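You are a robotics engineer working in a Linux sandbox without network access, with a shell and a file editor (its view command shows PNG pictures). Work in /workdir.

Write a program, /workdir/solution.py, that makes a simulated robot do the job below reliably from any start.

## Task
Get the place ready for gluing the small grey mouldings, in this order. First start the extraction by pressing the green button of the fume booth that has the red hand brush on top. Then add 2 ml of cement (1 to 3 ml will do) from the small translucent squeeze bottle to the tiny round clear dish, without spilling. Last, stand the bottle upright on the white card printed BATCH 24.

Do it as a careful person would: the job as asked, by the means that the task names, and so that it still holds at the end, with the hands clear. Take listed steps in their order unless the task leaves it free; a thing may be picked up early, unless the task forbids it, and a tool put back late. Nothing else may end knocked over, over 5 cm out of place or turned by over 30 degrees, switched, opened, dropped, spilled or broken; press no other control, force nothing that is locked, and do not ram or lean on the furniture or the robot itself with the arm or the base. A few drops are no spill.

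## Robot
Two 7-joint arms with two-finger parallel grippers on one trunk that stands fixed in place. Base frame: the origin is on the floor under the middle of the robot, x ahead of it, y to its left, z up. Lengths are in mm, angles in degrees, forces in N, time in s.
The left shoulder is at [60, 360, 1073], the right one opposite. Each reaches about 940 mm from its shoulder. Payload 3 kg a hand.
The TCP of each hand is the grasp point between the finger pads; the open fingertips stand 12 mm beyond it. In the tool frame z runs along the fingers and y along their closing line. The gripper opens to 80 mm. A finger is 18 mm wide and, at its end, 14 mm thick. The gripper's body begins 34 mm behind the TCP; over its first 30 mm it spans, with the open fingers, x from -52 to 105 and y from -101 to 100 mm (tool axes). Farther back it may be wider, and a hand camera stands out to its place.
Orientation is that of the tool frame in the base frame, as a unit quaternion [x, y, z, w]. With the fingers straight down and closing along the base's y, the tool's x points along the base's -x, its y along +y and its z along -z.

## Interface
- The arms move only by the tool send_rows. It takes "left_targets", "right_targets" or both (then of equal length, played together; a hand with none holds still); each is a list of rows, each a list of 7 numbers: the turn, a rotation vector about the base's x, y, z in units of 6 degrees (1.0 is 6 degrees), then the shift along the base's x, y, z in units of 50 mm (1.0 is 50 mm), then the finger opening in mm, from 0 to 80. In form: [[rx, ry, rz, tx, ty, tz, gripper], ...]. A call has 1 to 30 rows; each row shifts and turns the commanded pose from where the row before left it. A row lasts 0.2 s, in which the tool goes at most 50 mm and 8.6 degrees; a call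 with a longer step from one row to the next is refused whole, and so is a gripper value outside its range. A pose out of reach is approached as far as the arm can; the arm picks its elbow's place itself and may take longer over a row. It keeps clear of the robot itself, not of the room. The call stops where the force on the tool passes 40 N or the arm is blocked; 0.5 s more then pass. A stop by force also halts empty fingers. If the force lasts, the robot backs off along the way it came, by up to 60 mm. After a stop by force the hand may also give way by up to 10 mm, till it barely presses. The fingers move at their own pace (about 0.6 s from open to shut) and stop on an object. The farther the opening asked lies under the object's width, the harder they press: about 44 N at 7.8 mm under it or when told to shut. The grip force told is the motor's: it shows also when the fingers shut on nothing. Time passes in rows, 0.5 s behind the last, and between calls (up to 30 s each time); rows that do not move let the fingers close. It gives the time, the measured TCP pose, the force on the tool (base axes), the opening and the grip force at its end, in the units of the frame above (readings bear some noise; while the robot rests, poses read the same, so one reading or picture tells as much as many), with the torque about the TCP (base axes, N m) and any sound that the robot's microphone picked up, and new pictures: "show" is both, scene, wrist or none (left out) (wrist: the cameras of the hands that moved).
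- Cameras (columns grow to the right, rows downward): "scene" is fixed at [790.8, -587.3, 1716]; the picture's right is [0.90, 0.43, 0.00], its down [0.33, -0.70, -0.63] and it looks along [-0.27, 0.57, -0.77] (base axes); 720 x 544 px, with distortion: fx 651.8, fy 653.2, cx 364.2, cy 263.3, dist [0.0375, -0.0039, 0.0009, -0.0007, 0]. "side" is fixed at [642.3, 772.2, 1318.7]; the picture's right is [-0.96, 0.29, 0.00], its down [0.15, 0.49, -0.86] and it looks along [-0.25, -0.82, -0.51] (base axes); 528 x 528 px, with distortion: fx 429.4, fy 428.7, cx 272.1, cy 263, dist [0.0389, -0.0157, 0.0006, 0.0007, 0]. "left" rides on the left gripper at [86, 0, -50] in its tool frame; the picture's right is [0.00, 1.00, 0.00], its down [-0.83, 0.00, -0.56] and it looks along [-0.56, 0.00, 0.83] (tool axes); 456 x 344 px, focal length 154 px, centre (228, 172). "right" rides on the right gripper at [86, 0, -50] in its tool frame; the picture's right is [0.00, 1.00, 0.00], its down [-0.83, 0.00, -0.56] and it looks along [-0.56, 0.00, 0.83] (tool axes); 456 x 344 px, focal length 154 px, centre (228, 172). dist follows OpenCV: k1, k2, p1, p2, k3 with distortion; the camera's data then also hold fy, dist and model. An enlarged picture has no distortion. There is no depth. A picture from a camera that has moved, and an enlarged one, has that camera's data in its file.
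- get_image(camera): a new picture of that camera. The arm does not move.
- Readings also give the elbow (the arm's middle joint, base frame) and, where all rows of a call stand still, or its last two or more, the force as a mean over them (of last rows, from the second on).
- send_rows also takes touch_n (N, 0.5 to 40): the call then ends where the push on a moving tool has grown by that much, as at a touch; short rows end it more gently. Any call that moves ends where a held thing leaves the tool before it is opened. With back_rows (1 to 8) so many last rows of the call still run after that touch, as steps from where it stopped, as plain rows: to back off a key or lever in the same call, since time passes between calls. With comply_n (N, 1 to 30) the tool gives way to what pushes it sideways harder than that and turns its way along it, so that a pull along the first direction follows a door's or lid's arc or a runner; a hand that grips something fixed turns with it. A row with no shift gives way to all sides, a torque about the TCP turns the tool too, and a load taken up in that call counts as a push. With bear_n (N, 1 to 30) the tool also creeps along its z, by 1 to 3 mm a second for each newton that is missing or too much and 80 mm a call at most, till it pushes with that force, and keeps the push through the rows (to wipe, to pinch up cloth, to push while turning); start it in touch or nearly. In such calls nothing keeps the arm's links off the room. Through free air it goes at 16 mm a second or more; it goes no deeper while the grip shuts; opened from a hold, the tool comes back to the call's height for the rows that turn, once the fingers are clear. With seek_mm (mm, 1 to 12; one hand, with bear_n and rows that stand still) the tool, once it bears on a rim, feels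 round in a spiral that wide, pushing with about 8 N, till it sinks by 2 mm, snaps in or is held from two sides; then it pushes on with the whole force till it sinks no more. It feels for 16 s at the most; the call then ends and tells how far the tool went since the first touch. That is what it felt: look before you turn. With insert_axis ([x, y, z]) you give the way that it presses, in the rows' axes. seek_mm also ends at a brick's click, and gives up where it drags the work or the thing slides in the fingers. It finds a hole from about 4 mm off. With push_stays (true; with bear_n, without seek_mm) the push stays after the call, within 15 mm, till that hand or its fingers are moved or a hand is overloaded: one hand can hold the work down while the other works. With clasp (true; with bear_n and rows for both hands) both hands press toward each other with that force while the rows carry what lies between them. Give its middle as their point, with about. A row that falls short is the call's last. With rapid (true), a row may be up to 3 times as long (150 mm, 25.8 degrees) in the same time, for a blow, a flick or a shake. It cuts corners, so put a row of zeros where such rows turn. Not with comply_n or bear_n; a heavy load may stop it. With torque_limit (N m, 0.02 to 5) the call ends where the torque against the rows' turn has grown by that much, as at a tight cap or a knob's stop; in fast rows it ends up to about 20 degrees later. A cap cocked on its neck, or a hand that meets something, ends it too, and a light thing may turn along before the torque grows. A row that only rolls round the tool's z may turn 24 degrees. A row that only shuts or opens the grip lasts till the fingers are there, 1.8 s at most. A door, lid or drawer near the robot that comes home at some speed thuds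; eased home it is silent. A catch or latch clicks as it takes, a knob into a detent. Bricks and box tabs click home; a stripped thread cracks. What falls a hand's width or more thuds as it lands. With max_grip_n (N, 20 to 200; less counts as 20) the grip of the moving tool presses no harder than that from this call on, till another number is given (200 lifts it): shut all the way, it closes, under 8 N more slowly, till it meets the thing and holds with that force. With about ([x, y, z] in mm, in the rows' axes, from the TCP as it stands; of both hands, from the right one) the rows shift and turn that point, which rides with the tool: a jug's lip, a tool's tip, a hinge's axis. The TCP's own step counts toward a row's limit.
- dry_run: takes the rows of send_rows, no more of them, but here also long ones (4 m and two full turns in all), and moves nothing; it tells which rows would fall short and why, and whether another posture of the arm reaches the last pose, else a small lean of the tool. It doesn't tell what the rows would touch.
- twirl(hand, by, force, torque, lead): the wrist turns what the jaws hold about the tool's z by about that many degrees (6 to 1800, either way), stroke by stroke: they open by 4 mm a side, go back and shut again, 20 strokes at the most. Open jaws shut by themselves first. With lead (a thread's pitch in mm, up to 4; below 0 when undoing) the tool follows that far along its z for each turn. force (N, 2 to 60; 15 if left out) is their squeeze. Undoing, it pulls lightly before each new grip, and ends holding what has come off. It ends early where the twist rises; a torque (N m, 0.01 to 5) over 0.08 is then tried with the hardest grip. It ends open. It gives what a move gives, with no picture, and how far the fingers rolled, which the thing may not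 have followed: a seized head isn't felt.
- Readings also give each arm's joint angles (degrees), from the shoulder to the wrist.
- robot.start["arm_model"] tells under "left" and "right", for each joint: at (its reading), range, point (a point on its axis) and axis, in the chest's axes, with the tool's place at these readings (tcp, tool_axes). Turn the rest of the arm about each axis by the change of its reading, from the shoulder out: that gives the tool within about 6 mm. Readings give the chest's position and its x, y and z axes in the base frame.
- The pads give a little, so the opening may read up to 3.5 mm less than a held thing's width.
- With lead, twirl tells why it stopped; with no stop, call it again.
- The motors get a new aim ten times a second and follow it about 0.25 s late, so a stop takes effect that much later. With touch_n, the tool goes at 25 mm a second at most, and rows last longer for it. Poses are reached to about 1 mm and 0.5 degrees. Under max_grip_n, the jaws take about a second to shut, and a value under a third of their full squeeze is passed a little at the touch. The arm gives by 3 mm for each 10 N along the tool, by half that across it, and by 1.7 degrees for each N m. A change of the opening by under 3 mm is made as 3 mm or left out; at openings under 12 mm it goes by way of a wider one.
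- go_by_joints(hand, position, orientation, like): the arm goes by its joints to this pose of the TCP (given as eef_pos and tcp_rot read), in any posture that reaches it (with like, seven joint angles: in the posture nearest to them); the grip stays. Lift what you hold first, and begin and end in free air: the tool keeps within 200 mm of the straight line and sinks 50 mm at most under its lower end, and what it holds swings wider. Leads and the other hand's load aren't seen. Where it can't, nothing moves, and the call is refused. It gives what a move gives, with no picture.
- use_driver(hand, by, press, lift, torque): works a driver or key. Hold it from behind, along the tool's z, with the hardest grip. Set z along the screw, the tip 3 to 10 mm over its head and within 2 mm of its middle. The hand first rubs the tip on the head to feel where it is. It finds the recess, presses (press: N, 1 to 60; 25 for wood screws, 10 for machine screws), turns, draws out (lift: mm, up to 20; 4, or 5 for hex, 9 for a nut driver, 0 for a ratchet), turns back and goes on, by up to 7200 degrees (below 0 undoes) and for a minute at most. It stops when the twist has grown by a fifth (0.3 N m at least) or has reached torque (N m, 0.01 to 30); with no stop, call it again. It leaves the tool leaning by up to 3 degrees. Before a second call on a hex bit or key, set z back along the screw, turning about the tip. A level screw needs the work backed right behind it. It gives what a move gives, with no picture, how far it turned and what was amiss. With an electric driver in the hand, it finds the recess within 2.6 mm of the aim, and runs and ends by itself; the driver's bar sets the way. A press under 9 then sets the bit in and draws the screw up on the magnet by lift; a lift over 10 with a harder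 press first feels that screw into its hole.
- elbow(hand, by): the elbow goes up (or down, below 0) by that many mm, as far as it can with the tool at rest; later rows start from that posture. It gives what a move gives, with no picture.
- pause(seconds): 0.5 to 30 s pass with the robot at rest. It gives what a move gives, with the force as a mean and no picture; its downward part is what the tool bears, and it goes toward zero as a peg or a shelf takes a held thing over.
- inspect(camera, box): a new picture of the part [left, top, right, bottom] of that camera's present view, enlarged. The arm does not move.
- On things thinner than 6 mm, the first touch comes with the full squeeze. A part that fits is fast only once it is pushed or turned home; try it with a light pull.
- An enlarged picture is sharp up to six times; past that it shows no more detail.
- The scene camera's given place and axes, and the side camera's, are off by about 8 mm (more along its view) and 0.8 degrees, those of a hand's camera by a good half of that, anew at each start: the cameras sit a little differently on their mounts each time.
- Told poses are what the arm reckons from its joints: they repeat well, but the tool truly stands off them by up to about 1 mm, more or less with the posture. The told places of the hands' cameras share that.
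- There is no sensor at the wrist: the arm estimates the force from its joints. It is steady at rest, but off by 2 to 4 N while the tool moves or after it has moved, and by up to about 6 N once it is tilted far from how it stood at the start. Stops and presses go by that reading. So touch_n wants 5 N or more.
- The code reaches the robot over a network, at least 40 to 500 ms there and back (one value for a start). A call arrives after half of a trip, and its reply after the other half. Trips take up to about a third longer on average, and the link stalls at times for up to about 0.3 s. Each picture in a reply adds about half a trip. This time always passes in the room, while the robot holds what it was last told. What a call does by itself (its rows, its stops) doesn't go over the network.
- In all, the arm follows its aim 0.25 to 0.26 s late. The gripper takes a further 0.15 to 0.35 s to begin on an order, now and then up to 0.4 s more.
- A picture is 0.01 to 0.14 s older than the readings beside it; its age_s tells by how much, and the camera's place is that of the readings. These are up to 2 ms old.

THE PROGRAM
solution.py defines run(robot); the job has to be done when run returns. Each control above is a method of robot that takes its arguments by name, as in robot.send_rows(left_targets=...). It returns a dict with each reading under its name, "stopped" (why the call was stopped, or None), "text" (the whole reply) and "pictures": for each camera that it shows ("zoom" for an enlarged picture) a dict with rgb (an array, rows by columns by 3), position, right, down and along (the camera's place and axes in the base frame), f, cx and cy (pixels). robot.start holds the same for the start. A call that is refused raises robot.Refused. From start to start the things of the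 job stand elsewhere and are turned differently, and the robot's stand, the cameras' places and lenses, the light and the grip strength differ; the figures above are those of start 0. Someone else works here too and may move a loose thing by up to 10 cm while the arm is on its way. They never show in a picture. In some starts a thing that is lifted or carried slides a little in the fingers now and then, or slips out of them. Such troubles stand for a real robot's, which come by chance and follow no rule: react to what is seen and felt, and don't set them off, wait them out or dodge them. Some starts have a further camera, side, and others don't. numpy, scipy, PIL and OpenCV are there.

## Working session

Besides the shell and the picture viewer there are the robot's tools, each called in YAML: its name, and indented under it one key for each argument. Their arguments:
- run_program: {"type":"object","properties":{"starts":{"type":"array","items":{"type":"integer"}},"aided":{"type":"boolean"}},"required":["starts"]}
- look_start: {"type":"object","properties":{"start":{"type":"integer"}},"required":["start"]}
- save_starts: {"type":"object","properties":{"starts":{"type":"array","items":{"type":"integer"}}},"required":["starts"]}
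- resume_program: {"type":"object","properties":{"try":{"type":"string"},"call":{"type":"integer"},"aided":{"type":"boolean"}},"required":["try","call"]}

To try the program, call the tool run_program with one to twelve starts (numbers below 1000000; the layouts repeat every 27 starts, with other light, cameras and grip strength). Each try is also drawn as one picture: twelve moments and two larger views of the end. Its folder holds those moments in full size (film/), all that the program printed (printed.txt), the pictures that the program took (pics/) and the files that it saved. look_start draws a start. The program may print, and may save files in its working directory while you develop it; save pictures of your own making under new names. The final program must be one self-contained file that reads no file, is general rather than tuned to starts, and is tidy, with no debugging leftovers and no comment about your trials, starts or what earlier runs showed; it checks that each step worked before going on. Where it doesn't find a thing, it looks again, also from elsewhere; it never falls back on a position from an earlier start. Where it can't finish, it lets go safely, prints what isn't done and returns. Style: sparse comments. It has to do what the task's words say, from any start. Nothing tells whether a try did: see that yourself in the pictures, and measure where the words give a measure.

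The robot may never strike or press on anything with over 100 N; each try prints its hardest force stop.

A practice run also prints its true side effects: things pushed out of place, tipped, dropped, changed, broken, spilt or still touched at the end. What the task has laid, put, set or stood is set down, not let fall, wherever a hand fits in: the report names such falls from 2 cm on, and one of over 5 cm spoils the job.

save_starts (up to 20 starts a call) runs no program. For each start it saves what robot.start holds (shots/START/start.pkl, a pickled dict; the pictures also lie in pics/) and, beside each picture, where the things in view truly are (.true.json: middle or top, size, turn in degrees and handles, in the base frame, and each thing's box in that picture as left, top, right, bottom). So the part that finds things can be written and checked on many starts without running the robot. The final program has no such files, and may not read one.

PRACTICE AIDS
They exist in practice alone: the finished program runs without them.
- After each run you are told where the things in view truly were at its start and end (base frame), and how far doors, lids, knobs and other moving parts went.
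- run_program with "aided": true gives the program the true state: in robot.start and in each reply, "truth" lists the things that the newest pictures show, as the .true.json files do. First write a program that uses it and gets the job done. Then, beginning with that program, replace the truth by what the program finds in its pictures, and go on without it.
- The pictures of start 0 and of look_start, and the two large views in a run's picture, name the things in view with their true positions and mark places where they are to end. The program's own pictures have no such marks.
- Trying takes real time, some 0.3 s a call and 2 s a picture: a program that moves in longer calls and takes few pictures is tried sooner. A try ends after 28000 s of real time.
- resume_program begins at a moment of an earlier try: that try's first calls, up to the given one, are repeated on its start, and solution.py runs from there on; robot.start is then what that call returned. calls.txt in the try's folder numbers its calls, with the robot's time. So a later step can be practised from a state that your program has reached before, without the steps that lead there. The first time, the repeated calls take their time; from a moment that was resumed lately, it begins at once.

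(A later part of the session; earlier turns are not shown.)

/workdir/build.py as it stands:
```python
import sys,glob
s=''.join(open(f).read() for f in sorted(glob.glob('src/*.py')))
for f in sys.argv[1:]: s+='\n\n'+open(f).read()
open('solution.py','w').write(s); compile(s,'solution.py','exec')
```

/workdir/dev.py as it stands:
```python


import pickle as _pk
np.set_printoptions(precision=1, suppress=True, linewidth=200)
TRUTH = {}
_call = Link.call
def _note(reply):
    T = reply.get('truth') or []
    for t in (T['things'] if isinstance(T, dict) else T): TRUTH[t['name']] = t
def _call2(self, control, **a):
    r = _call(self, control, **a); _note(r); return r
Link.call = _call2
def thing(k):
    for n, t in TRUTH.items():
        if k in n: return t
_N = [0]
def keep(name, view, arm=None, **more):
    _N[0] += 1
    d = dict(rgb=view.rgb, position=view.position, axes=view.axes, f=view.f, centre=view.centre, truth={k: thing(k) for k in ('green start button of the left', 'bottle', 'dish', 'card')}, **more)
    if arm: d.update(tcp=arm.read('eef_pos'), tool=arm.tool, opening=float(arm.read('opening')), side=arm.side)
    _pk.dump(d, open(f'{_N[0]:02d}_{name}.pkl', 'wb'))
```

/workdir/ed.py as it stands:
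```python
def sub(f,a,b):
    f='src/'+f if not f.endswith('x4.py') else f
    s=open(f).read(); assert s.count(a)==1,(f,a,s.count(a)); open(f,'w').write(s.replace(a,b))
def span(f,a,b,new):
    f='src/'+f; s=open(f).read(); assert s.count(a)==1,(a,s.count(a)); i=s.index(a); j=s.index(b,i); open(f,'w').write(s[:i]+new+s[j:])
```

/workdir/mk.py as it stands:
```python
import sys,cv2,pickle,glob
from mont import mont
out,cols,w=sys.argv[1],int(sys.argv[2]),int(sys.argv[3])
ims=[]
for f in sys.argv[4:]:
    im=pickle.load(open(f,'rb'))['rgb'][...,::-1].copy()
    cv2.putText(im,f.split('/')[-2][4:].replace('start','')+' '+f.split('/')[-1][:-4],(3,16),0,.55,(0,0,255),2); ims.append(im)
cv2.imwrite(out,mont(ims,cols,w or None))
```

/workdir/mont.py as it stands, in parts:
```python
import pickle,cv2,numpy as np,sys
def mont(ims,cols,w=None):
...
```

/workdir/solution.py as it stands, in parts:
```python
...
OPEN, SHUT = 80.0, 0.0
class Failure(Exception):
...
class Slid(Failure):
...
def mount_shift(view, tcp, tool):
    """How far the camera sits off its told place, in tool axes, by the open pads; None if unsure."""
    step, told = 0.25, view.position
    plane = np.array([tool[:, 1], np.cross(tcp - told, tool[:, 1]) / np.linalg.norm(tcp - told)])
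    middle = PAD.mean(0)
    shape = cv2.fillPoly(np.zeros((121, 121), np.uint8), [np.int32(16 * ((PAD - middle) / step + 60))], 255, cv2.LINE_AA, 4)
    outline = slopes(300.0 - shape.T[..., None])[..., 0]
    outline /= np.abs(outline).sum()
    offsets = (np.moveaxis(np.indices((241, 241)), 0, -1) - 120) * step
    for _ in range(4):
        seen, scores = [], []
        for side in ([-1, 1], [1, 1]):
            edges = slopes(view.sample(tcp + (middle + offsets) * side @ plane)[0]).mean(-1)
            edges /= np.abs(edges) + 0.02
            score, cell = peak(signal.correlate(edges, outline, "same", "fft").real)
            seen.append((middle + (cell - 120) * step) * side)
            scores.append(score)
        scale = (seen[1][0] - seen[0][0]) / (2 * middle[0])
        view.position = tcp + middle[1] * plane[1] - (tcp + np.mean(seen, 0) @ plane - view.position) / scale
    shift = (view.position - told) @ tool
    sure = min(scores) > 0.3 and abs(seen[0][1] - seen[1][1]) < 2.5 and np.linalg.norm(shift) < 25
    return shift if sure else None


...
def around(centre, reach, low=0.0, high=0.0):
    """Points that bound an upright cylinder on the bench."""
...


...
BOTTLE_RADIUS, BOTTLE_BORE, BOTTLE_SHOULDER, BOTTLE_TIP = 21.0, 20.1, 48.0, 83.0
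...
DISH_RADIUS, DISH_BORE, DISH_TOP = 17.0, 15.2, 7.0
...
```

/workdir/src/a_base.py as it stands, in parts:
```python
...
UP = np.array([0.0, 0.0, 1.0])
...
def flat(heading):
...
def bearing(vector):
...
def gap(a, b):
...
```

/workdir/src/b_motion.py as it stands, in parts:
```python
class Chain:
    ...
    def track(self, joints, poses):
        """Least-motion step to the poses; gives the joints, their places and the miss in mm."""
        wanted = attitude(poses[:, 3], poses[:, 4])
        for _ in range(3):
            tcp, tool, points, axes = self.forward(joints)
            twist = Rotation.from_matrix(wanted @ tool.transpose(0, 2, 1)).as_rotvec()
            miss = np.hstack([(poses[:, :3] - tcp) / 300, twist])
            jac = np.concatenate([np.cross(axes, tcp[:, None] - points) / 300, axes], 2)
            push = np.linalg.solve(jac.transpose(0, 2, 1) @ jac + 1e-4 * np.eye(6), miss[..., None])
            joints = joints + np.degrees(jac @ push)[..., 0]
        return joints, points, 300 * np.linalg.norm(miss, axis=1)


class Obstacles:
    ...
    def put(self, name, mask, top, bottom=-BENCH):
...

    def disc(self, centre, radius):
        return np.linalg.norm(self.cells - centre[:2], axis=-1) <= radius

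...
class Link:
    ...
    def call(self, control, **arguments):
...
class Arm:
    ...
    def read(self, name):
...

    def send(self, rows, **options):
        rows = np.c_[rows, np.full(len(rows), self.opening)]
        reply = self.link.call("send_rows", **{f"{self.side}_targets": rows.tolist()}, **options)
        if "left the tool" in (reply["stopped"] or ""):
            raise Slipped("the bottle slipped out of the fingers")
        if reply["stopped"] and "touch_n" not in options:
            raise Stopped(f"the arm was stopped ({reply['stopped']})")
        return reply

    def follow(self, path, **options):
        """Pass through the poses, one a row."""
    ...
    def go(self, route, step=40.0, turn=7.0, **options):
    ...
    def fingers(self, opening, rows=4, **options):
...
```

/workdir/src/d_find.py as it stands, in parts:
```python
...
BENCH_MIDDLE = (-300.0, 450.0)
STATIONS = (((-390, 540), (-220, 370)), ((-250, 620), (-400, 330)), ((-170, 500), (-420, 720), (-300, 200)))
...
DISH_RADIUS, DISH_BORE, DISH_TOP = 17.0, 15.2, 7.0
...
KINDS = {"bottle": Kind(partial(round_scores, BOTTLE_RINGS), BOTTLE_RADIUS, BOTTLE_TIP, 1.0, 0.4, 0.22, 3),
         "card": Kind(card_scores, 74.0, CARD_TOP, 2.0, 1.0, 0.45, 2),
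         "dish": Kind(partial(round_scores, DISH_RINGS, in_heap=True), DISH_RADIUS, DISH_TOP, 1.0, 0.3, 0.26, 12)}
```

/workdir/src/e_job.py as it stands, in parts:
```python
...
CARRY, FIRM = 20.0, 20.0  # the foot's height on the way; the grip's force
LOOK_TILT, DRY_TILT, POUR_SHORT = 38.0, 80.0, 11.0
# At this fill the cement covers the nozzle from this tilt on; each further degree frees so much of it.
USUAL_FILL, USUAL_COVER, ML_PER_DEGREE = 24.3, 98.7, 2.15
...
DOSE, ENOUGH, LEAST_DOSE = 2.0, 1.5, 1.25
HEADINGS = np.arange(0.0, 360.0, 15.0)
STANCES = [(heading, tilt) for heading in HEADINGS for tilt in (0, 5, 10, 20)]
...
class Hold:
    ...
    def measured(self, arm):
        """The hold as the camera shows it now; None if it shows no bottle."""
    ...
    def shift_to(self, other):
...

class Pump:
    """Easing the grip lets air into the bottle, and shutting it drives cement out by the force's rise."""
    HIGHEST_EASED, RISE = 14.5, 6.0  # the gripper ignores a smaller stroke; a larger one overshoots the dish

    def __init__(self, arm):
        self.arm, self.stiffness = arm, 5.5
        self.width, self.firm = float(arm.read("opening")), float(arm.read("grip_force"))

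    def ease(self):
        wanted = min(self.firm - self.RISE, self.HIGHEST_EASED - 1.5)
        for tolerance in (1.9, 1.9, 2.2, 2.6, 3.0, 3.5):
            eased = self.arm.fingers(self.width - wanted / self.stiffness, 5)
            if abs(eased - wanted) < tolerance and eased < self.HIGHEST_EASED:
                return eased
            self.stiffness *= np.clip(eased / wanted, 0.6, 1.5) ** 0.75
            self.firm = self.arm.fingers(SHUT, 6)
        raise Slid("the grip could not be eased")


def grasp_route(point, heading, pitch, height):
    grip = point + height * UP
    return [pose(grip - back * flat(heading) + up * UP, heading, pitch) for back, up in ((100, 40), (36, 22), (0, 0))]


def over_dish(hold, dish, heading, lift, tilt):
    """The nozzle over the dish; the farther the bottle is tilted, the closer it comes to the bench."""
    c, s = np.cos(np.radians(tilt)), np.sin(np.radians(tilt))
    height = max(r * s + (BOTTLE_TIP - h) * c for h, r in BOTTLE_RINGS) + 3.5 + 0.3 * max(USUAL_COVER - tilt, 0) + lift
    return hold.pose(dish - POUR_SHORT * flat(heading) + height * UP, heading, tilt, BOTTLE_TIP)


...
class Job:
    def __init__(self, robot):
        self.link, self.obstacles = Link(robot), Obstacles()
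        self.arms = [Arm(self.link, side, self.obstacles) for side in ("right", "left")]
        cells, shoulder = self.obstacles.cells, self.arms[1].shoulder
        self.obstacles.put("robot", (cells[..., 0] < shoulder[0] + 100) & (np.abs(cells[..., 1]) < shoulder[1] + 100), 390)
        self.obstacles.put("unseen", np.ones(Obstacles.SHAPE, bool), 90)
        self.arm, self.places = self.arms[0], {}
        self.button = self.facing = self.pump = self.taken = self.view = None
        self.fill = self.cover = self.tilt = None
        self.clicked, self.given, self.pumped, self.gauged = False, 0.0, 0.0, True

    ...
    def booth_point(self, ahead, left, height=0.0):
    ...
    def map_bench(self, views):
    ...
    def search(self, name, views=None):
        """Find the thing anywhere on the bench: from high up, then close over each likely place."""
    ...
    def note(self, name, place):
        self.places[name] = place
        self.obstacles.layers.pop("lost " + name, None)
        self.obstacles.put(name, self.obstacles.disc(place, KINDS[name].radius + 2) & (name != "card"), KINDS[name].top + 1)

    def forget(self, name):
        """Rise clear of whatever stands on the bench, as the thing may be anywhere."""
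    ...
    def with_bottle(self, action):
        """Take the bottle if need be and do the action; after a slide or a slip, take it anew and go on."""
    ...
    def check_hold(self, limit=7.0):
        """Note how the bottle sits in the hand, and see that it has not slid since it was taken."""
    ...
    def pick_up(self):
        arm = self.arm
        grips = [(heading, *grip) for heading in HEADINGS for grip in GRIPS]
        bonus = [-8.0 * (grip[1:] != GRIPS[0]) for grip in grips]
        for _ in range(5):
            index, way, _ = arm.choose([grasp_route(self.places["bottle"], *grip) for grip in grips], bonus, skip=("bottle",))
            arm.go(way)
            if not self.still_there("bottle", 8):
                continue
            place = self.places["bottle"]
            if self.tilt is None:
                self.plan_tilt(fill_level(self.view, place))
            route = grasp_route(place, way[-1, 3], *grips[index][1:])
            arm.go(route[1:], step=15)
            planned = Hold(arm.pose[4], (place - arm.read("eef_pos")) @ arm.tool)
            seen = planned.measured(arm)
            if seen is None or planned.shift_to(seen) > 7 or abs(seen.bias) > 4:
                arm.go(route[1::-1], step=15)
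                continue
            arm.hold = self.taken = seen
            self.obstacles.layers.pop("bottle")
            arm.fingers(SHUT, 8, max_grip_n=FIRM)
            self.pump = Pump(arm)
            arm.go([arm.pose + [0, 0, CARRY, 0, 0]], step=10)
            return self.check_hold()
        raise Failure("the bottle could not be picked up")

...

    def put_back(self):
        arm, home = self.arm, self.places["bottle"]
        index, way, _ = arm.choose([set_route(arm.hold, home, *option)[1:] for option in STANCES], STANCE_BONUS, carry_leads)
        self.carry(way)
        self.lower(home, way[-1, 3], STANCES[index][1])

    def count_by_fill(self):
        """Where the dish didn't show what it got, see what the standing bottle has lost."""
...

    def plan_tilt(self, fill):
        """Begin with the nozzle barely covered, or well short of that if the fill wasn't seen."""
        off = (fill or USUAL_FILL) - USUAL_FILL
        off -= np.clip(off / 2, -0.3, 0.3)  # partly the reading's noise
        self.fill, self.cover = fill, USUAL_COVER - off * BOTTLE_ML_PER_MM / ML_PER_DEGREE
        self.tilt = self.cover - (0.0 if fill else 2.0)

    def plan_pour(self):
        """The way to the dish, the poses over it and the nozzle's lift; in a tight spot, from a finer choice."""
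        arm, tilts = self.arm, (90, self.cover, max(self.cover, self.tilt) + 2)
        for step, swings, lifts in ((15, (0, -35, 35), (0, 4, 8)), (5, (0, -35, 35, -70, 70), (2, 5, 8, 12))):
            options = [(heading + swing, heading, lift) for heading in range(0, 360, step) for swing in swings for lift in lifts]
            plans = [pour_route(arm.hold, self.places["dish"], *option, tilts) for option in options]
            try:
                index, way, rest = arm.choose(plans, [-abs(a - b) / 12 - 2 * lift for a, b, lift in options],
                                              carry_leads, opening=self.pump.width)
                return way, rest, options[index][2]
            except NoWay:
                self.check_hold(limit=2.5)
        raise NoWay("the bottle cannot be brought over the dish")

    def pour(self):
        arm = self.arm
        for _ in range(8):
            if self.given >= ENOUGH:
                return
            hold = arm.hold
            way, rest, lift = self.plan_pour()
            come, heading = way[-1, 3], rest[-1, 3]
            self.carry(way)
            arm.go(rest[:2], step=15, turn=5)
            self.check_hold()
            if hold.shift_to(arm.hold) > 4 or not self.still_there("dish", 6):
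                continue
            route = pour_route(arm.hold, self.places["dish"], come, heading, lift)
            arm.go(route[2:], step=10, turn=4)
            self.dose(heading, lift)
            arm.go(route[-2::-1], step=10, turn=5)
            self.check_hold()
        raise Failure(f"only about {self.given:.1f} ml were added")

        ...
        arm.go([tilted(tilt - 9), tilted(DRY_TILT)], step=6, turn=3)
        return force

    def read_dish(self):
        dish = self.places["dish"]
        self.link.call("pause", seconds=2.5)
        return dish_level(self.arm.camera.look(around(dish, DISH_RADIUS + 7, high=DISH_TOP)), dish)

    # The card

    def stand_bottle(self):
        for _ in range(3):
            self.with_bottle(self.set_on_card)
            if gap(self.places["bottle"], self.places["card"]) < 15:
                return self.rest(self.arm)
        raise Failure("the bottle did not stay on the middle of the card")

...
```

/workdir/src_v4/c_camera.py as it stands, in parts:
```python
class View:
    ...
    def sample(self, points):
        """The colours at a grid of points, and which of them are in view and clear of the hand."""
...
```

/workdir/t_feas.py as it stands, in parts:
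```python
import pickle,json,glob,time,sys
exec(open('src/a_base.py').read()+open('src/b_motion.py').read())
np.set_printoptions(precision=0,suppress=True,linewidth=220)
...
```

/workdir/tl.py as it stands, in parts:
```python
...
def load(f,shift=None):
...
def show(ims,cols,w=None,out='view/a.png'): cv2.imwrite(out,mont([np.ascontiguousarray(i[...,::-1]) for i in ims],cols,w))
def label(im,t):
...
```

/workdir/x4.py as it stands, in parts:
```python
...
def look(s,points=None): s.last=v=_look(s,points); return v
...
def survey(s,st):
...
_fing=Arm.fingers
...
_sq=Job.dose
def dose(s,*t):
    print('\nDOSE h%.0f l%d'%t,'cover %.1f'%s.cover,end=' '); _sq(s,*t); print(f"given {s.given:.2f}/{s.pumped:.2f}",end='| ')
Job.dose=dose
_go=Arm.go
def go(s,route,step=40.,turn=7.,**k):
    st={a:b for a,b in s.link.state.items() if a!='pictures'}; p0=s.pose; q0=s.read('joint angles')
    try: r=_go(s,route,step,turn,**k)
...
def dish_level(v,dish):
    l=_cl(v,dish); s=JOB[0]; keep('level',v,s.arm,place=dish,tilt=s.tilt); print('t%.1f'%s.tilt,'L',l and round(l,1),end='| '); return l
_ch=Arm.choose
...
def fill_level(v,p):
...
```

View /workdir/view/a.png

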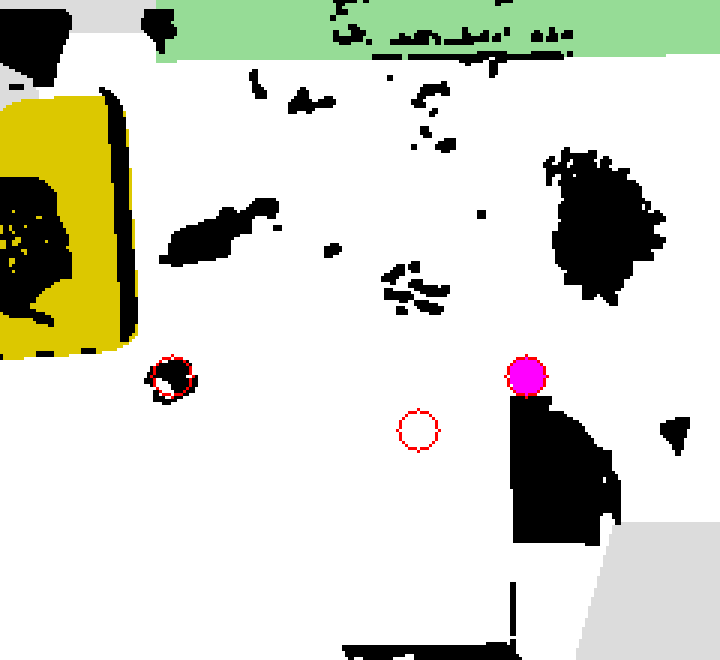

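```bash
cd /workdir && python - <<'E'
from ed import *
sub('b_motion.py','''    def disc(self''','''    def erase(self, name, mask):
        if name in self.layers:
            distance, *heights = self.layers[name]
            self.put(name, (distance == 0) & ~mask, *heights)

    def disc(self''')
sub('b_motion.py','''    def send(self, rows, **options):
        rows = np.c_[rows, np.full(len(rows), self.opening)]
''','''    def send(self, rows, shut_from=None, **options):
        rows = np.c_[rows, np.full(len(rows), self.opening)]
        if shut_from is not None:
            rows[shut_from:, 6] = self.opening = SHUT
''')
sub('e_job.py','''        self.obstacles.layers.pop("lost " + name, None)
''','''        self.obstacles.layers.pop("lost " + name, None)
        if name != "dish":
            self.obstacles.erase("clutter", self.obstacles.disc(place, BOTTLE_RADIUS + 9))
''')
span('e_job.py','LOOK_TILT, DRY_TILT','HEADINGS = ','''LOOK_TILT, DRY_TILT, READY_TILT, WET_TILT = 38.0, 80.0, 95.5, 101.5  # cement comes from about 99 degrees on
POUR_SHORT = 11.0  # the nozzle stays so far short of the dish's middle, as the jet carries on
ML_PER_NEWTON, DISH_ML_PER_MM, BOTTLE_ML_PER_MM = 0.12, 0.62, 1.27
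LEAST_DOSE, GOOD_DOSE, MOST_DOSE = 1.25, 1.6, 2.3
''')
span('e_job.py','class Pump:','\n\ndef grasp_route','''class Pump:
    """Easing the grip lets air into the bottle, and shutting it drives cement out by the force's rise."""
    EASED, HIGHEST_EASED = 12.6, 14.5  # the gripper ignores a smaller stroke; a larger one overshoots the dish

    def __init__(self, arm):
        self.arm, self.stiffness, self.width = arm, 5.5, float(arm.read("opening"))

    def ease(self):
        for tolerance in (1.9, 1.9, 2.2, 2.6, 3.0, 3.5):
            eased = self.arm.fingers(self.width - self.EASED / self.stiffness, 5)
            if self.EASED - tolerance < eased < self.HIGHEST_EASED:
                return eased
            self.stiffness *= np.clip(eased / self.EASED, 0.6, 1.5) ** 0.75
            self.arm.fingers(SHUT, 6)
        raise Slid("the grip could not be eased")
''')
sub('e_job.py','0.3 * max(USUAL_COVER - tilt, 0)','0.3 * max(READY_TILT + 3 - tilt, 0)')
sub('e_job.py','''        self.fill = self.cover = self.tilt = None
''','''        self.fill, self.tilt = None, WET_TILT
''')
sub('e_job.py','''            if self.tilt is None:
                self.plan_tilt(fill_level(self.view, place))
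''','''            if not self.given and not self.fill:
                self.fill = fill_level(self.view, place)
''')
span('e_job.py','        for _ in range(3):\n            self.with_bottle(self.pour)','    def put_back','''        for _ in range(4):
            self.with_bottle(self.pour)
            if not self.gauged:
                self.with_bottle(self.put_back)
                self.count_by_fill()
            if self.given >= LEAST_DOSE:
                return
            self.tilt += 1.5 * (self.given < self.pumped / 3)
        raise Failure(f"only about {self.given:.1f} ml were added")

''')
span('e_job.py','    def plan_tilt','    def plan_pour','')
sub('e_job.py','(90, self.cover, max(self.cover, self.tilt) + 2)','(90, READY_TILT, self.tilt + 0.5)')
sub('e_job.py','''            if self.given >= ENOUGH:
                return
            hold = arm.hold
''','''            if self.given >= GOOD_DOSE:
                return
            hold = arm.hold
''')
span('e_job.py','            self.dose(heading, lift)\n','    # The card','''            finished = self.dose(heading, lift)
            arm.go(route[-2::-1], step=10, turn=5)
            if finished:
                return
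            self.check_hold()
        raise Failure(f"only about {self.given:.1f} ml were added")

    def dose(self, heading, lift):
        """Dip till there is enough or the dish stops showing it; False if the bottle moved in the fingers."""
        arm, planned, before, pumped = self.arm, self.arm.hold, self.given, self.pumped
        first = self.gauged and self.read_dish()
        for _ in range(8):
            eased = self.pump.ease()
            seen = arm.hold.measured(arm)
            if seen is None or planned.shift_to(seen) > 3:
                arm.fingers(SHUT, 6)
                return False
            arm.hold = seen
            gain = ML_PER_NEWTON * max(self.dip(heading, lift) - eased, 0)
            self.pumped += gain
            level = first and self.read_dish()
            if level:
                gain = before + (level - first) * DISH_ML_PER_MM - self.given
            self.given += gain
            self.gauged = bool(level) and self.given - before > self.pumped - pumped - 1.3
            if self.given >= (LEAST_DOSE if self.given + gain > MOST_DOSE else GOOD_DOSE) or first and not self.gauged:
                break
        return True

    def dip(self, heading, lift):
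        """Squeeze in one brief dip, since cement may run by itself while the nozzle points down."""
        arm, ready = self.arm, self.tilt - (WET_TILT - READY_TILT)
        down = [*np.linspace(DRY_TILT, ready, 6)[1:], ready, ready, self.tilt - 0.3]
        back = [self.tilt, self.tilt - 0.3, *np.linspace(ready, DRY_TILT, 5)]
        arm.follow(np.array([over_dish(arm.hold, self.places["dish"], heading, lift, tilt) for tilt in down + back]), shut_from=len(down))
        return float(arm.read("grip_force"))

    def read_dish(self):
        """The level in the dish, once the cement has settled."""
        dish = self.places["dish"]
        for _ in range(3):
            self.link.call("pause", seconds=2.5)
            level = dish_level(self.arm.camera.look(around(dish, DISH_RADIUS + 7, high=DISH_TOP)), dish)
            if level:
                return level
        return None

''')
sub('x4.py',"print('\\nDOSE h%.0f l%d'%t,'cover %.1f'%s.cover,end=' '); _sq(s,*t); print(f\"given {s.given:.2f}/{s.pumped:.2f}\",end='| ')","print('\\nDOSE h%.0f l%d'%t,end=' '); r=_sq(s,*t); print(f\"given {s.given:.2f}/{s.pumped:.2f}\",end='| '); return r\n_dip=Job.dip\ndef dip(s,*a): f=_dip(s,*a); print(f'>{f:.1f}',end=' '); return f\nJob.dip=dip")
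sub('x4.py',"print('t%.1f'%s.tilt,'L',l and round(l,1),end='| ')","print('L',l and round(l,1),end='| ')")
E
python build.py dev.py x4.py; grep -n "cover\|COVER\|ENOUGH\|USUAL" solution.py
```

```text
(no output)
```

run_program:
  starts: [139,83,133]
  aided: true

```text
start 139: the program ran to its end; ended at 370 s after 233 calls; force stops 0; side effects: none; picture: runs/054_start139/film.png
truly, at the start (base frame, mm): green start button of the left fume booth middle [844.0, -163.0, 898.0], slid to -0.0 (shut 0.0, open 4.0); squeeze bottle of plastic cement middle [523.0, 483.0, 791.0], turned 66.0 degrees; clear cement dish middle [522.0, 130.0, 753.0], turned 31.0 degrees; batch card middle [468.0, 240.0, 751.0], turned -62.0 degrees; red stop button of the left fume booth middle [844.0, -169.0, 985.0], slid to -0.0 (shut 0.0, open 4.0); big blue parts bin middle [639.0, -257.0, 790.0], turned -95.0 degrees; cone peg middle [586.0, 254.0, 752.0], turned 150.0 degrees; cone peg middle [606.0, 270.0, 752.0], turned -70.0 degrees; cone peg middle [602.0, 251.0, 752.0], turned 160.0 degrees; cone peg middle [594.0, 237.0, 752.0], turned -30.0 degrees; cone peg middle [586.0, 223.0, 752.0], turned 70.0 degrees; cone peg middle [620.0, 271.0, 752.0], turned 10.0 degrees; cone peg middle [615.0, 245.0, 752.0], turned -10.0 degrees; cone peg middle [607.0, 231.0, 752.0], turned 25.0 degrees; cone peg middle [632.0, 258.0, 752.0], turned -120.0 degrees; cone peg middle [609.0, 213.0, 752.0], turned -140.0 degrees
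truly, at the end (base frame, mm): green start button of the left fume booth middle [844.0, -163.0, 898.0], slid to -0.0 (shut 0.0, open 4.0); squeeze bottle of plastic cement middle [467.0, 239.0, 794.0], turned 154.0 degrees; clear cement dish middle [522.0, 130.0, 753.0], turned 31.0 degrees; batch card middle [468.0, 240.0, 751.0], turned -62.0 degrees
truly, parts that move: green start button of the left fume booth slides from 0 (shut) to 4 (open) mm: -0 at the start, -0 to 3.8 on the way, -0 at the end; red stop button of the left fume booth slides from 0 (shut) to 4 (open) mm: -0 at the start, -0 to -0 on the way, -0 at the end; fan speed knob of the left fume booth turns from 0 (shut) to 120 (open) degrees: 0 at the start, 0 to 0 on the way, 0 at the end
survey| 41 b 0.39 e2.7 | 46 c 0.74 e0.9 | 51 d 0.74 e0.7 | 55 b 0.40 e2.0 | FILL 23.6| .19.2 .........81 d 0.73 e0.8 | 
DOSE h255 l0 L 5.0| (9.6) 18.7 (13.7) .>18.7 L 4.8| (13.4) .>18.5 L None| L None| L None| given 0.49/1.21| .......touch 1.2| .146 b 0.39 e2.2 | 151 b 0.38 e2.0 | FILL 23.55| 153 b 0.39 e2.3 | .18.6 .........181 d 0.44 e1.3 | 
DOSE h255 l4 L None| L None| L None| (9.6) 18.6 (12.8) .>18.9 (13.9) .>18.6 (13.3) .>18.9 given 2.03/3.18| ...j+0.1 ...touch 1.0| .247 b 0.39 e1.3 | 252 b 0.39 e1.5 | FILL 22.9| 254 b 0.39 e1.6 | .19.0 .NOWAY| ..........295 d 0.54 e0.6 | 
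DOSE h125 l5 L 6.9| (10.5) 18.4 (12.7) .>18.9 L 7.4| (12.5) .>18.5 L 7.6| (13.1) .>18.9 L 8.4| given 1.82/5.34| ...349 c 0.66 e1.0 | ..touch 1.4| .362 b 0.36 e1.5 | 367 b 0.37 e1.3 | FILL 22.0| byfill 2.03| Done: the extraction is on, about 1.8 ml were added, and the bottle stands on the card.

start 83: the program ran to its end; ended at 326 s after 219 calls; force stops 0; side effects: none; picture: runs/054_start83/film.png
truly, at the start (base frame, mm): green start button of the left fume booth middle [844.0, -213.0, 898.0], slid to -0.0 (shut 0.0, open 4.0); squeeze bottle of plastic cement middle [562.0, 254.0, 791.0], turned 67.0 degrees; clear cement dish middle [473.0, 316.0, 753.0], turned -9.0 degrees; batch card middle [364.0, 299.0, 751.0], turned 97.0 degrees; cone peg middle [586.0, 204.0, 752.0], turned 150.0 degrees; cone peg middle [606.0, 220.0, 752.0], turned -70.0 degrees; cone peg middle [602.0, 201.0, 752.0], turned 160.0 degrees; cone peg middle [620.0, 221.0, 752.0], turned 10.0 degrees; cone peg middle [594.0, 187.0, 752.0], turned -30.0 degrees; plain-headed moulding middle [650.0, 277.0, 754.0], turned -65.0 degrees; cone peg middle [586.0, 173.0, 752.0], turned 70.0 degrees; small moulding middle [661.0, 351.0, 752.0], turned -90.0 degrees; cone peg middle [615.0, 195.0, 752.0], turned -10.0 degrees; cone peg middle [632.0, 208.0, 752.0], turned -120.0 degrees; cone peg middle [607.0, 181.0, 752.0], turned 25.0 degrees; small moulding middle [674.0, 333.0, 752.0], turned -40.0 degrees
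truly, at the end (base frame, mm): green start button of the left fume booth middle [844.0, -213.0, 898.0], slid to -0.0 (shut 0.0, open 4.0); squeeze bottle of plastic cement middle [364.0, 300.0, 794.0], turned -178.0 degrees; clear cement dish middle [473.0, 316.0, 753.0], turned -9.0 degrees; batch card middle [364.0, 299.0, 751.0], turned 97.0 degrees
truly, parts that move: green start button of the left fume booth slides from 0 (shut) to 4 (open) mm: -0 at the start, -0 to 3.6 on the way, -0 at the end; red stop button of the left fume booth slides from 0 (shut) to 4 (open) mm: -0 at the start, -0 to -0 on the way, -0 at the end; fan speed knob of the left fume booth turns from 0 (shut) to 120 (open) degrees: 0 at the start, 0 to 0 on the way, 0 at the end
survey| 38 b 0.37 e0.1 | 41 c 0.74 e0.4 | 46 d 0.59 e0.2 | 51 b 0.31 e0.6 | FILL 24.5| .18.3 ......70 d 0.58 e0.9 | 
DOSE h-105 l0 L 4.3| (18.5) 18.2 (12.3) .>18.0 L 4.3| (12.3) .>18.4 L None| L None| L None| given 0.73/1.42| ....touch 0.5| .124 b 0.31 e0.4 | 129 b 0.33 e0.6 | FILL 24.4| 131 b 0.28 e0.8 | .17.9 ..j+0.3 ..j+1.1 150 d 0.35 e0.5 | 
DOSE h-120 l4 L None| L None| L None| (15.7) 18.9 (11.8) .>18.3 (11.5) .>18.9 given 1.79/3.08| ....notouch -0.3| .198 b 0.29 e0.7 | 202 b 0.33 e0.4 | FILL 23.85| 206 b 0.30 e0.8 | .19.2 .j+0.4 ...229 d 0.51 e0.5 | 
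DOSE h-270 l4 L 6.6| (15.4) 18.8 (11.3) .>18.8 L 7.0| (11.3) .>18.4 L 7.7| (11.9) .>19.1 L 8.4| given 1.94/5.70| ...touch 0.0| .283 b 0.36 e0.5 | 288 b 0.36 e0.5 | FILL 22.95| 289 b 0.33 e0.8 | .18.7 j+0.1 .....305 c 0.58 e0.7 | ..touch 0.4| .317 b 0.35 e0.9 | 322 b 0.35 e0.6 | FILL 23.25| byfill 1.59| Done: the extraction is on, about 2.0 ml were added, and the bottle stands on the card.

start 133: the program ran to its end; ended at 400 s after 247 calls; force stops 0; side effects: none; picture: runs/054_start133/film.png
truly, at the start (base frame, mm): green start button of the left fume booth middle [844.0, -263.0, 898.0], slid to -0.0 (shut 0.0, open 4.0); squeeze bottle of plastic cement middle [552.0, 236.0, 791.0], turned 163.0 degrees; clear cement dish middle [734.0, 201.0, 753.0], turned 153.0 degrees; batch card middle [377.0, 284.0, 751.0], turned 38.0 degrees; cone peg middle [586.0, 154.0, 752.0], turned 150.0 degrees; cone peg middle [606.0, 170.0, 752.0], turned -70.0 degrees; cone peg middle [594.0, 138.0, 752.0], turned -30.0 degrees; cone peg middle [602.0, 151.0, 752.0], turned 160.0 degrees; cone peg middle [586.0, 123.0, 752.0], turned 70.0 degrees; cone peg middle [620.0, 172.0, 752.0], turned 10.0 degrees; cone peg middle [615.0, 145.0, 752.0], turned -10.0 degrees; cone peg middle [607.0, 131.0, 752.0], turned 25.0 degrees; cone peg middle [609.0, 113.0, 752.0], turned -140.0 degrees; cone peg middle [632.0, 158.0, 752.0], turned -120.0 degrees; cone peg middle [630.0, 142.0, 752.0], turned 110.0 degrees; plain-headed moulding middle [650.0, 227.0, 754.0], turned -65.0 degrees
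truly, at the end (base frame, mm): green start button of the left fume booth middle [844.0, -263.0, 898.0], slid to -0.0 (shut 0.0, open 4.0); squeeze bottle of plastic cement middle [377.0, 283.0, 794.0], turned -27.0 degrees; clear cement dish middle [734.0, 201.0, 753.0], turned 153.0 degrees; batch card middle [377.0, 284.0, 751.0], turned 37.0 degrees
truly, parts that move: green start button of the left fume booth slides from 0 (shut) to 4 (open) mm: -0 at the start, -0 to 4 on the way, -0 at the end; red stop button of the left fume booth slides from 0 (shut) to 4 (open) mm: -0 at the start, -0 to -0 on the way, -0 at the end; fan speed knob of the left fume booth turns from 0 (shut) to 120 (open) degrees: 0 at the start, 0 to 0 on the way, 0 at the end; thumb key of the lighter slides from 0 (shut) to 5 (open) mm: -0 at the start, -0 to -0 on the way, -0 at the end
survey| 46 b 0.38 e1.8 | 50 c 0.66 e1.1 | 58 d 0.79 e1.6 | 61 b 0.34 e2.1 | FILL 24.7| h2.9 p66 [-34.3  -0.9  17.8]|17.1 ..........93 d 0.75 e1.0 | 
DOSE h-285 l4 L 3.9| (13.7) .>21.0 L 3.9| (14.1) .>21.4 L None| L None| L None| given 0.88/1.75| ....j+0.2 notouch -1.0| .154 b 0.38 e1.5 | 159 b 0.38 e1.7 | FILL 24.1| 161 b 0.40 e2.2 | .16.8 h18.5 p66 [-50.8   0.4  24.2]|ASIDE| touch 2.9| .179 b 0.46 e1.9 | 181 b 0.42 e1.5 | .17.1 .h2.9 p70 [-35.8   0.2  13.1]|.....204 d 0.46 e0.8 | 
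DOSE h75 l0 L None| L None| L None| (13.7) .>21.6 given 1.71/2.70| .....notouch -0.9| .251 b 0.39 e1.0 | 257 b 0.39 e1.7 | FILL 24.05| 259 b 0.38 e2.1 | .17.9 .......282 d 0.72 e0.8 | 
DOSE h75 l4 L 6.2| (17.8) 17.6 (13.6) .>21.1 L 6.6| (14.1) .>21.8 L 7.4| (13.7) .>21.7 L 7.9| given 1.88/5.48| j-0.4 ....notouch -0.9| .349 b 0.41 e2.1 | 354 b 0.39 e2.2 | FILL 23.1| 356 b 0.40 e3.3 | h2.9 p66 [-35.   -0.5  17.9]|16.8 ......376 c 0.52 e1.4 | ..notouch -0.9| .390 b 0.37 e2.0 | 395 b 0.35 e1.9 | FILL 23.35| byfill 1.71| Done: the extraction is on, about 2.0 ml were added, and the bottle stands on the card.
```

```bash
cd /workdir && cat > e.py <<'E'
CFG=[None]
def _dose(s,heading,lift):
    arm=s.arm; n,k=CFG[0]; tot=0
    for _ in range(5):
        e=_fing(arm,s.pump.width-s.pump.EASED/s.pump.stiffness,5) if tot else s.pump.ease()
        ready=READY_TILT
        down=[*np.linspace(DRY_TILT,ready,6)[1:],ready,ready]; mid=[s.tilt-.3*(i%2==0) for i in range(n+1)]
        arm.follow(np.array([over_dish(arm.hold,s.places["dish"],heading,lift,t) for t in down+mid+list(np.linspace(ready,DRY_TILT,5))]),shut_from=len(down)+k)
        tot+=float(arm.read('grip_force'))-e+1e-6
    print('\nCFG',CFG[0],'strokes %.2f'%(.12*tot),end=' '); return True
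Job.dose=_dose
Job.still_there=(lambda f:lambda s,n,t: n=='dish' and s.pumped>0 or f(s,n,t))(Job.still_there)
def add(s):
    s.arm=min(s.arms,key=lambda a:gap(a.shoulder,s.booth_point(*BENCH_MIDDLE)))
    views=s.survey(STATIONS[0]); s.map_bench(views)
    for name in KINDS: s.search(name,views)
    order=[(4,1),(4,3),(6,3),(2,1)]
    if s.button[1]<-500: order=[(4,3),(4,1),(2,1),(6,3)]
    for CFG[0] in order:
        s.given=0; s.with_bottle(s.pour); s.pumped=1; s.with_bottle(s.put_back); s.count_by_fill(); print('LOST %.2f'%s.given,end=' ')
Job.add_cement=add
Job.stand_bottle=lambda s:None
E
python build.py dev.py x4.py e.py
```

```text
(no output)
```

run_program:
  starts: [140,115]

```text
start 140: the program ran to its end; ended at 388 s after 246 calls; force stops 0; side effects: spilled 3 ml or g; something was spilt; picture: runs/055_start140/film.png
truly, at the start (base frame, mm): green start button of the left fume booth middle [844.0, -213.0, 898.0], slid to -0.0 (shut 0.0, open 4.0); squeeze bottle of plastic cement middle [568.0, 270.0, 791.0], turned -58.0 degrees; clear cement dish middle [638.0, 97.0, 753.0], turned -171.0 degrees; batch card middle [450.0, 183.0, 751.0], turned 156.0 degrees; cone peg middle [620.0, 221.0, 752.0], turned 10.0 degrees; cone peg middle [632.0, 208.0, 752.0], turned -120.0 degrees; cone peg middle [606.0, 220.0, 752.0], turned -70.0 degrees; cone peg middle [630.0, 192.0, 752.0], turned 110.0 degrees; cone peg middle [602.0, 201.0, 752.0], turned 160.0 degrees; cone peg middle [615.0, 195.0, 752.0], turned -10.0 degrees; cone peg middle [586.0, 204.0, 752.0], turned 150.0 degrees; plain-headed moulding middle [650.0, 277.0, 754.0], turned -65.0 degrees; cone peg middle [607.0, 181.0, 752.0], turned 25.0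 degrees; cone peg middle [594.0, 187.0, 752.0], turned -30.0 degrees; cone peg middle [609.0, 163.0, 752.0], turned -140.0 degrees; cone peg middle [586.0, 173.0, 752.0], turned 70.0 degrees
truly, at the end (base frame, mm): green start button of the left fume booth middle [844.0, -213.0, 898.0], slid to -0.0 (shut 0.0, open 4.0); squeeze bottle of plastic cement middle [570.0, 272.0, 791.0], turned -102.0 degrees; clear cement dish middle [638.0, 97.0, 753.0], turned -171.0 degrees; batch card middle [450.0, 183.0, 751.0], turned 156.0 degrees; cone peg middle [586.0, 204.0, 752.0], turned 150.0 degrees; cone peg middle [606.0, 220.0, 752.0], turned -70.0 degrees; cone peg middle [594.0, 187.0, 752.0], turned -30.0 degrees; cone peg middle [602.0, 201.0, 752.0], turned 160.0 degrees; cone peg middle [586.0, 173.0, 752.0], turned 70.0 degrees; cone peg middle [620.0, 221.0, 752.0], turned 10.0 degrees; cone peg middle [607.0, 181.0, 752.0], turned 25.0 degrees; cone peg middle [615.0, 195.0, 752.0], turned -10.0 degrees; cone peg middle [609.0, 163.0, 752.0], turned -140.0 degrees; cone peg middle [632.0, 208.0, 752.0], turned -120.0 degrees; cone peg middle [630.0, 192.0, 752.0], turned 110.0 degrees; plain-headed moulding middle [650.0, 277.0, 754.0], turned -65.0 degrees
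truly, parts that move: green start button of the left fume booth slides from 0 (shut) to 4 (open) mm: -0 at the start, -0 to 3.7 on the way, -0 at the end; red stop button of the left fume booth slides from 0 (shut) to 4 (open) mm: -0 at the start, -0 to -0 on the way, -0 at the end; fan speed knob of the left fume booth turns from 0 (shut) to 120 (open) degrees: 0 at the start, 0 to 0 on the way, 0 at the end
survey| 40 b 0.40 [568.1 268.8] | 44 c 0.74 [450.1 182.7] | 49 d 0.80 [638.6  97. ] | 55 b 0.42 [567.3 270.1] | FILL 24.35| .19.7 .......75 d 0.83 [638.4  97.3] | (13.2) 
CFG (4, 1) strokes 3.25 .......touch 0.1| .133 b 0.41 [568.  269.9] | 138 b 0.39 [567.9 270. ] | FILL 23.15| LOST 1.52 139 b 0.40 [567.9 270.1] | .19.1 .......(13.4) 
CFG (4, 3) strokes 3.29 .......touch 0.1| .216 b 0.40 [569.  270.5] | 221 b 0.40 [568.7 270.4] | FILL 22.2| LOST 2.73 222 b 0.39 [568.6 270.4] | .18.3 .......(13.1) 
CFG (6, 3) strokes 3.25 .......touch -0.2| .301 b 0.45 [569.4 271.6] | 306 b 0.40 [569.6 271.5] | FILL 20.65| LOST 4.70 308 b 0.41 [569.7 271.7] | .19.5 .......(13.6) 
CFG (2, 1) strokes 3.19 .......notouch 0.4| .383 b 0.40 [569.7 272.5] | 388 b 0.40 [569.7 272.6] | FILL 20.15| LOST 5.33 Done: the extraction is on, about 5.3 ml were added, and the bottle stands on the card.

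start 115: the program ran to its end; ended at 435 s after 237 calls; force stops 0; side effects: spilled 6 ml or g; something was spilt; picture: runs/055_start115/film.png
truly, at the start (base frame, mm): green start button of the left fume booth middle [411.0, -783.0, 898.0], slid to -0.0 (shut 0.0, open 4.0); squeeze bottle of plastic cement middle [536.0, -177.0, 791.0], turned -142.0 degrees; clear cement dish middle [388.0, -242.0, 753.0], turned 122.0 degrees; batch card middle [482.0, 11.0, 751.0], turned 17.0 degrees; red stop button of the left fume booth middle [407.0, -787.0, 985.0], slid to -0.0 (shut 0.0, open 4.0); black-headed moulding middle [477.0, -491.0, 754.0], turned -5.0 degrees; black-headed moulding middle [465.0, -470.0, 754.0], turned 115.0 degrees; black-headed moulding middle [445.0, -455.0, 754.0], turned 15.0 degrees; black-headed moulding middle [495.0, -511.0, 754.0], turned -55.0 degrees; black-headed moulding middle [425.0, -449.0, 754.0], turned 65.0 degrees; black-headed moulding middle [394.0, -495.0, 754.0], turned 125.0 degrees; black-headed moulding middle [425.0, -548.0, 754.0], turned -105.0 degrees; black-headed moulding middle [393.0, -516.0, 754.0], turned -175.0 degrees; black-headed moulding middle [441.0, -557.0, 754.0], turned -15.0 degrees; black-headed moulding middle [390.0, -478.0, 754.0], turned 65.0 degrees; black-headed moulding middle [405.0, -451.0, 754.0], turned 105.0 degrees
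truly, at the end (base frame, mm): green start button of the left fume booth middle [411.0, -783.0, 898.0], slid to -0.0 (shut 0.0, open 4.0); squeeze bottle of plastic cement middle [496.0, -161.0, 791.0], turned 70.0 degrees; clear cement dish middle [388.0, -242.0, 753.0], turned 122.0 degrees; batch card middle [482.0, 11.0, 751.0], turned 17.0 degrees; cone peg middle [524.0, -305.0, 752.0], turned 105.0 degrees; cone peg middle [549.0, -308.0, 752.0], turned -115.0 degrees; small moulding middle [680.0, -255.0, 752.0], turned -135.0 degrees; plain-headed moulding middle [620.0, -299.0, 754.0], turned -110.0 degrees; cone peg middle [532.0, -318.0, 752.0], turned 115.0 degrees; cone peg middle [560.0, -317.0, 752.0], turned -35.0 degrees; small moulding middle [677.0, -277.0, 752.0], turned -85.0 degrees; cone peg middle [517.0, -323.0, 752.0], turned -75.0 degrees; cone peg middle [559.0, -335.0, 752.0], turned -165.0 degrees; cone peg middle [501.0, -327.0, 752.0], turned 25.0 degrees; cone peg middle [538.0, -333.0, 752.0], turned -55.0 degrees; cone peg middle [522.0, -337.0, 752.0], turned -20.0 degrees
truly, parts that move: green start button of the left fume booth slides from 0 (shut) to 4 (open) mm: -0 at the start, -0 to 4 on the way, -0 at the end; red stop button of the left fume booth slides from 0 (shut) to 4 (open) mm: -0 at the start, -0 to -0 on the way, -0 at the end; fan speed knob of the left fume booth turns from 0 (shut) to 120 (open) degrees: 0 at the start, 0 to 0 on the way, 0 at the end
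survey| 48 b 0.49 [ 537.7 -176.8] | 52 c 0.73 [484.1  11.1] | 58 d 0.66 [ 389.4 -240.4] | 64 b 0.36 [ 535.2 -176. ] | FILL 24.05| .20.3 ......85 d 0.60 [ 386.4 -241.5] | (6.8) 20.7 (11.6) 
CFG (4, 3) strokes 5.93 ....notouch -0.0| .144 b 0.36 [ 534.5 -174.9] | 149 b 0.36 [ 534.4 -174.9] | FILL 23.05| LOST 1.27 151 b 0.36 [ 534.8 -174.6] | .21.0 ......(6.6) 20.3 (10.7) 20.6 (10.9) 
CFG (4, 1) strokes 5.90 ....touch 0.1| .234 b 0.36 [ 534.  -174.9] | 239 b 0.37 [ 533.4 -174.4] | FILL 21.0| LOST 3.87 241 b 0.34 [ 533.6 -174.4] | .20.6 .h18.5 p66 [-51.2  -0.2  22.7]|ASIDE| touch 2.1| .260 b 0.36 [ 497.  -163.5] | 262 b 0.35 [ 497.1 -163. ] | .20.8 .....(8.8) 20.8 (11.4) 
CFG (2, 1) strokes 5.82 ....touch -0.0| .340 b 0.37 [ 496.9 -161.3] | 345 b 0.36 [ 497.1 -161.6] | FILL 20.3| LOST 4.76 350 b 0.34 [ 495.6 -160.6] | .21.4 .....(8.6) 21.3 (11.2) 
CFG (6, 3) strokes 6.04 ....notouch -0.7| .429 b 0.39 [ 495.9 -160.5] | 434 b 0.35 [ 495.5 -160.4] | FILL 16.65| LOST 9.40 Done: the extraction is on, about 9.4 ml were added, and the bottle stands on the card.
```

```bash
cd /workdir
python mk.py view/a.png 4 400 $(ls runs/054_start139/*level.pkl | sed -n '1p;2p;3p;6p') $(ls runs/054_start83/*level.pkl | sed -n '1p;3p;6p;9p') $(ls runs/054_start133/*level.pkl | sed -n '2p;3p;6p;9p')
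```

```text
(no output)
```

View /workdir/view/a.png

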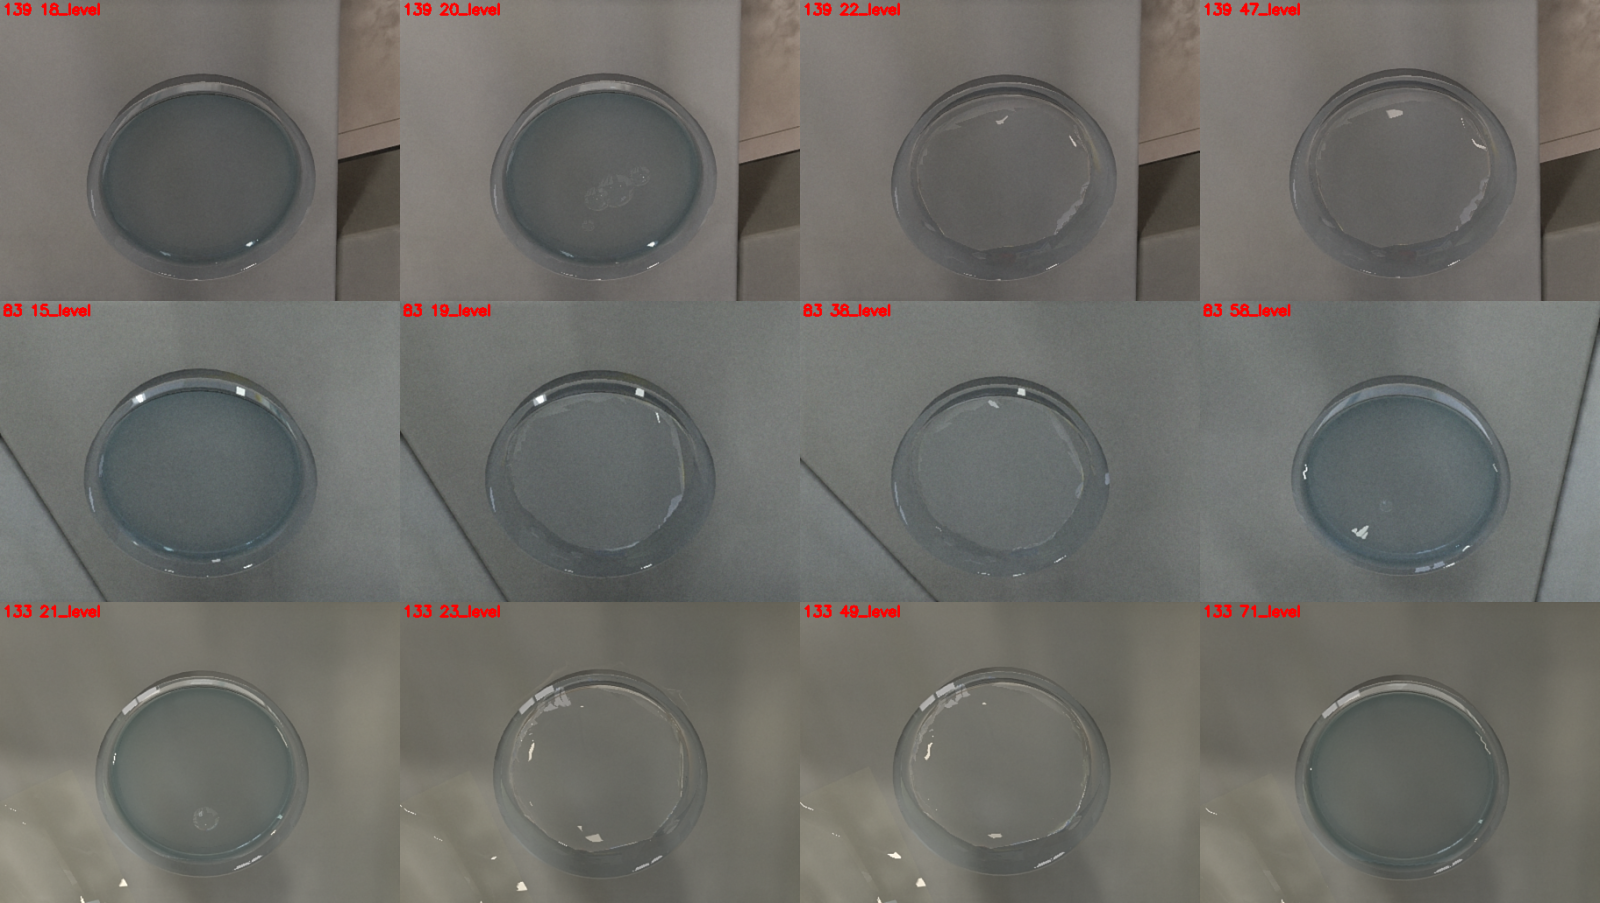

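```bash
cd /workdir && cat > t_dw.py <<'E'
from tl import *
ims=[]
for run,idx in (('054_start139',(0,1,2,5,8,9,10,11)),('054_start83',(0,1,2,5,8,9,10,11)),('054_start133',(0,1,2,5,8,9,10,11)),('051_start133',(0,1,2,3,4)),('051_start139',(1,2,3)),('051_start142',(0,1,2,3)),('051_start141',(0,1,2)),('051_start140',(3,))):
    fs=sorted(glob.glob(f'runs/{run}/*level.pkl'))
    for i in idx:
        v=load(fs[i]); p=v.d['place']; h=bearing(p-v.position)
        hs=np.arange(13,0,-.08); wall=p+DISH_BORE*flat(h+np.arange(70,-70,-.7))
        im=v.sample(wall+hs[:,None,None]*UP)[0]; im=np.clip((im-im.mean())*2.2+128,0,255).astype(np.uint8)
        l=dish_level(v,p)
        for k in (3,5,7,9): im[np.argmin(abs(hs-k)),:6]=255,0,0
        ims.append(label(im,f'{v.name[:-6]} {l and round(l,1)}'))
show(ims,8,200)
E
python t_dw.py
```

```text
(no output)
```

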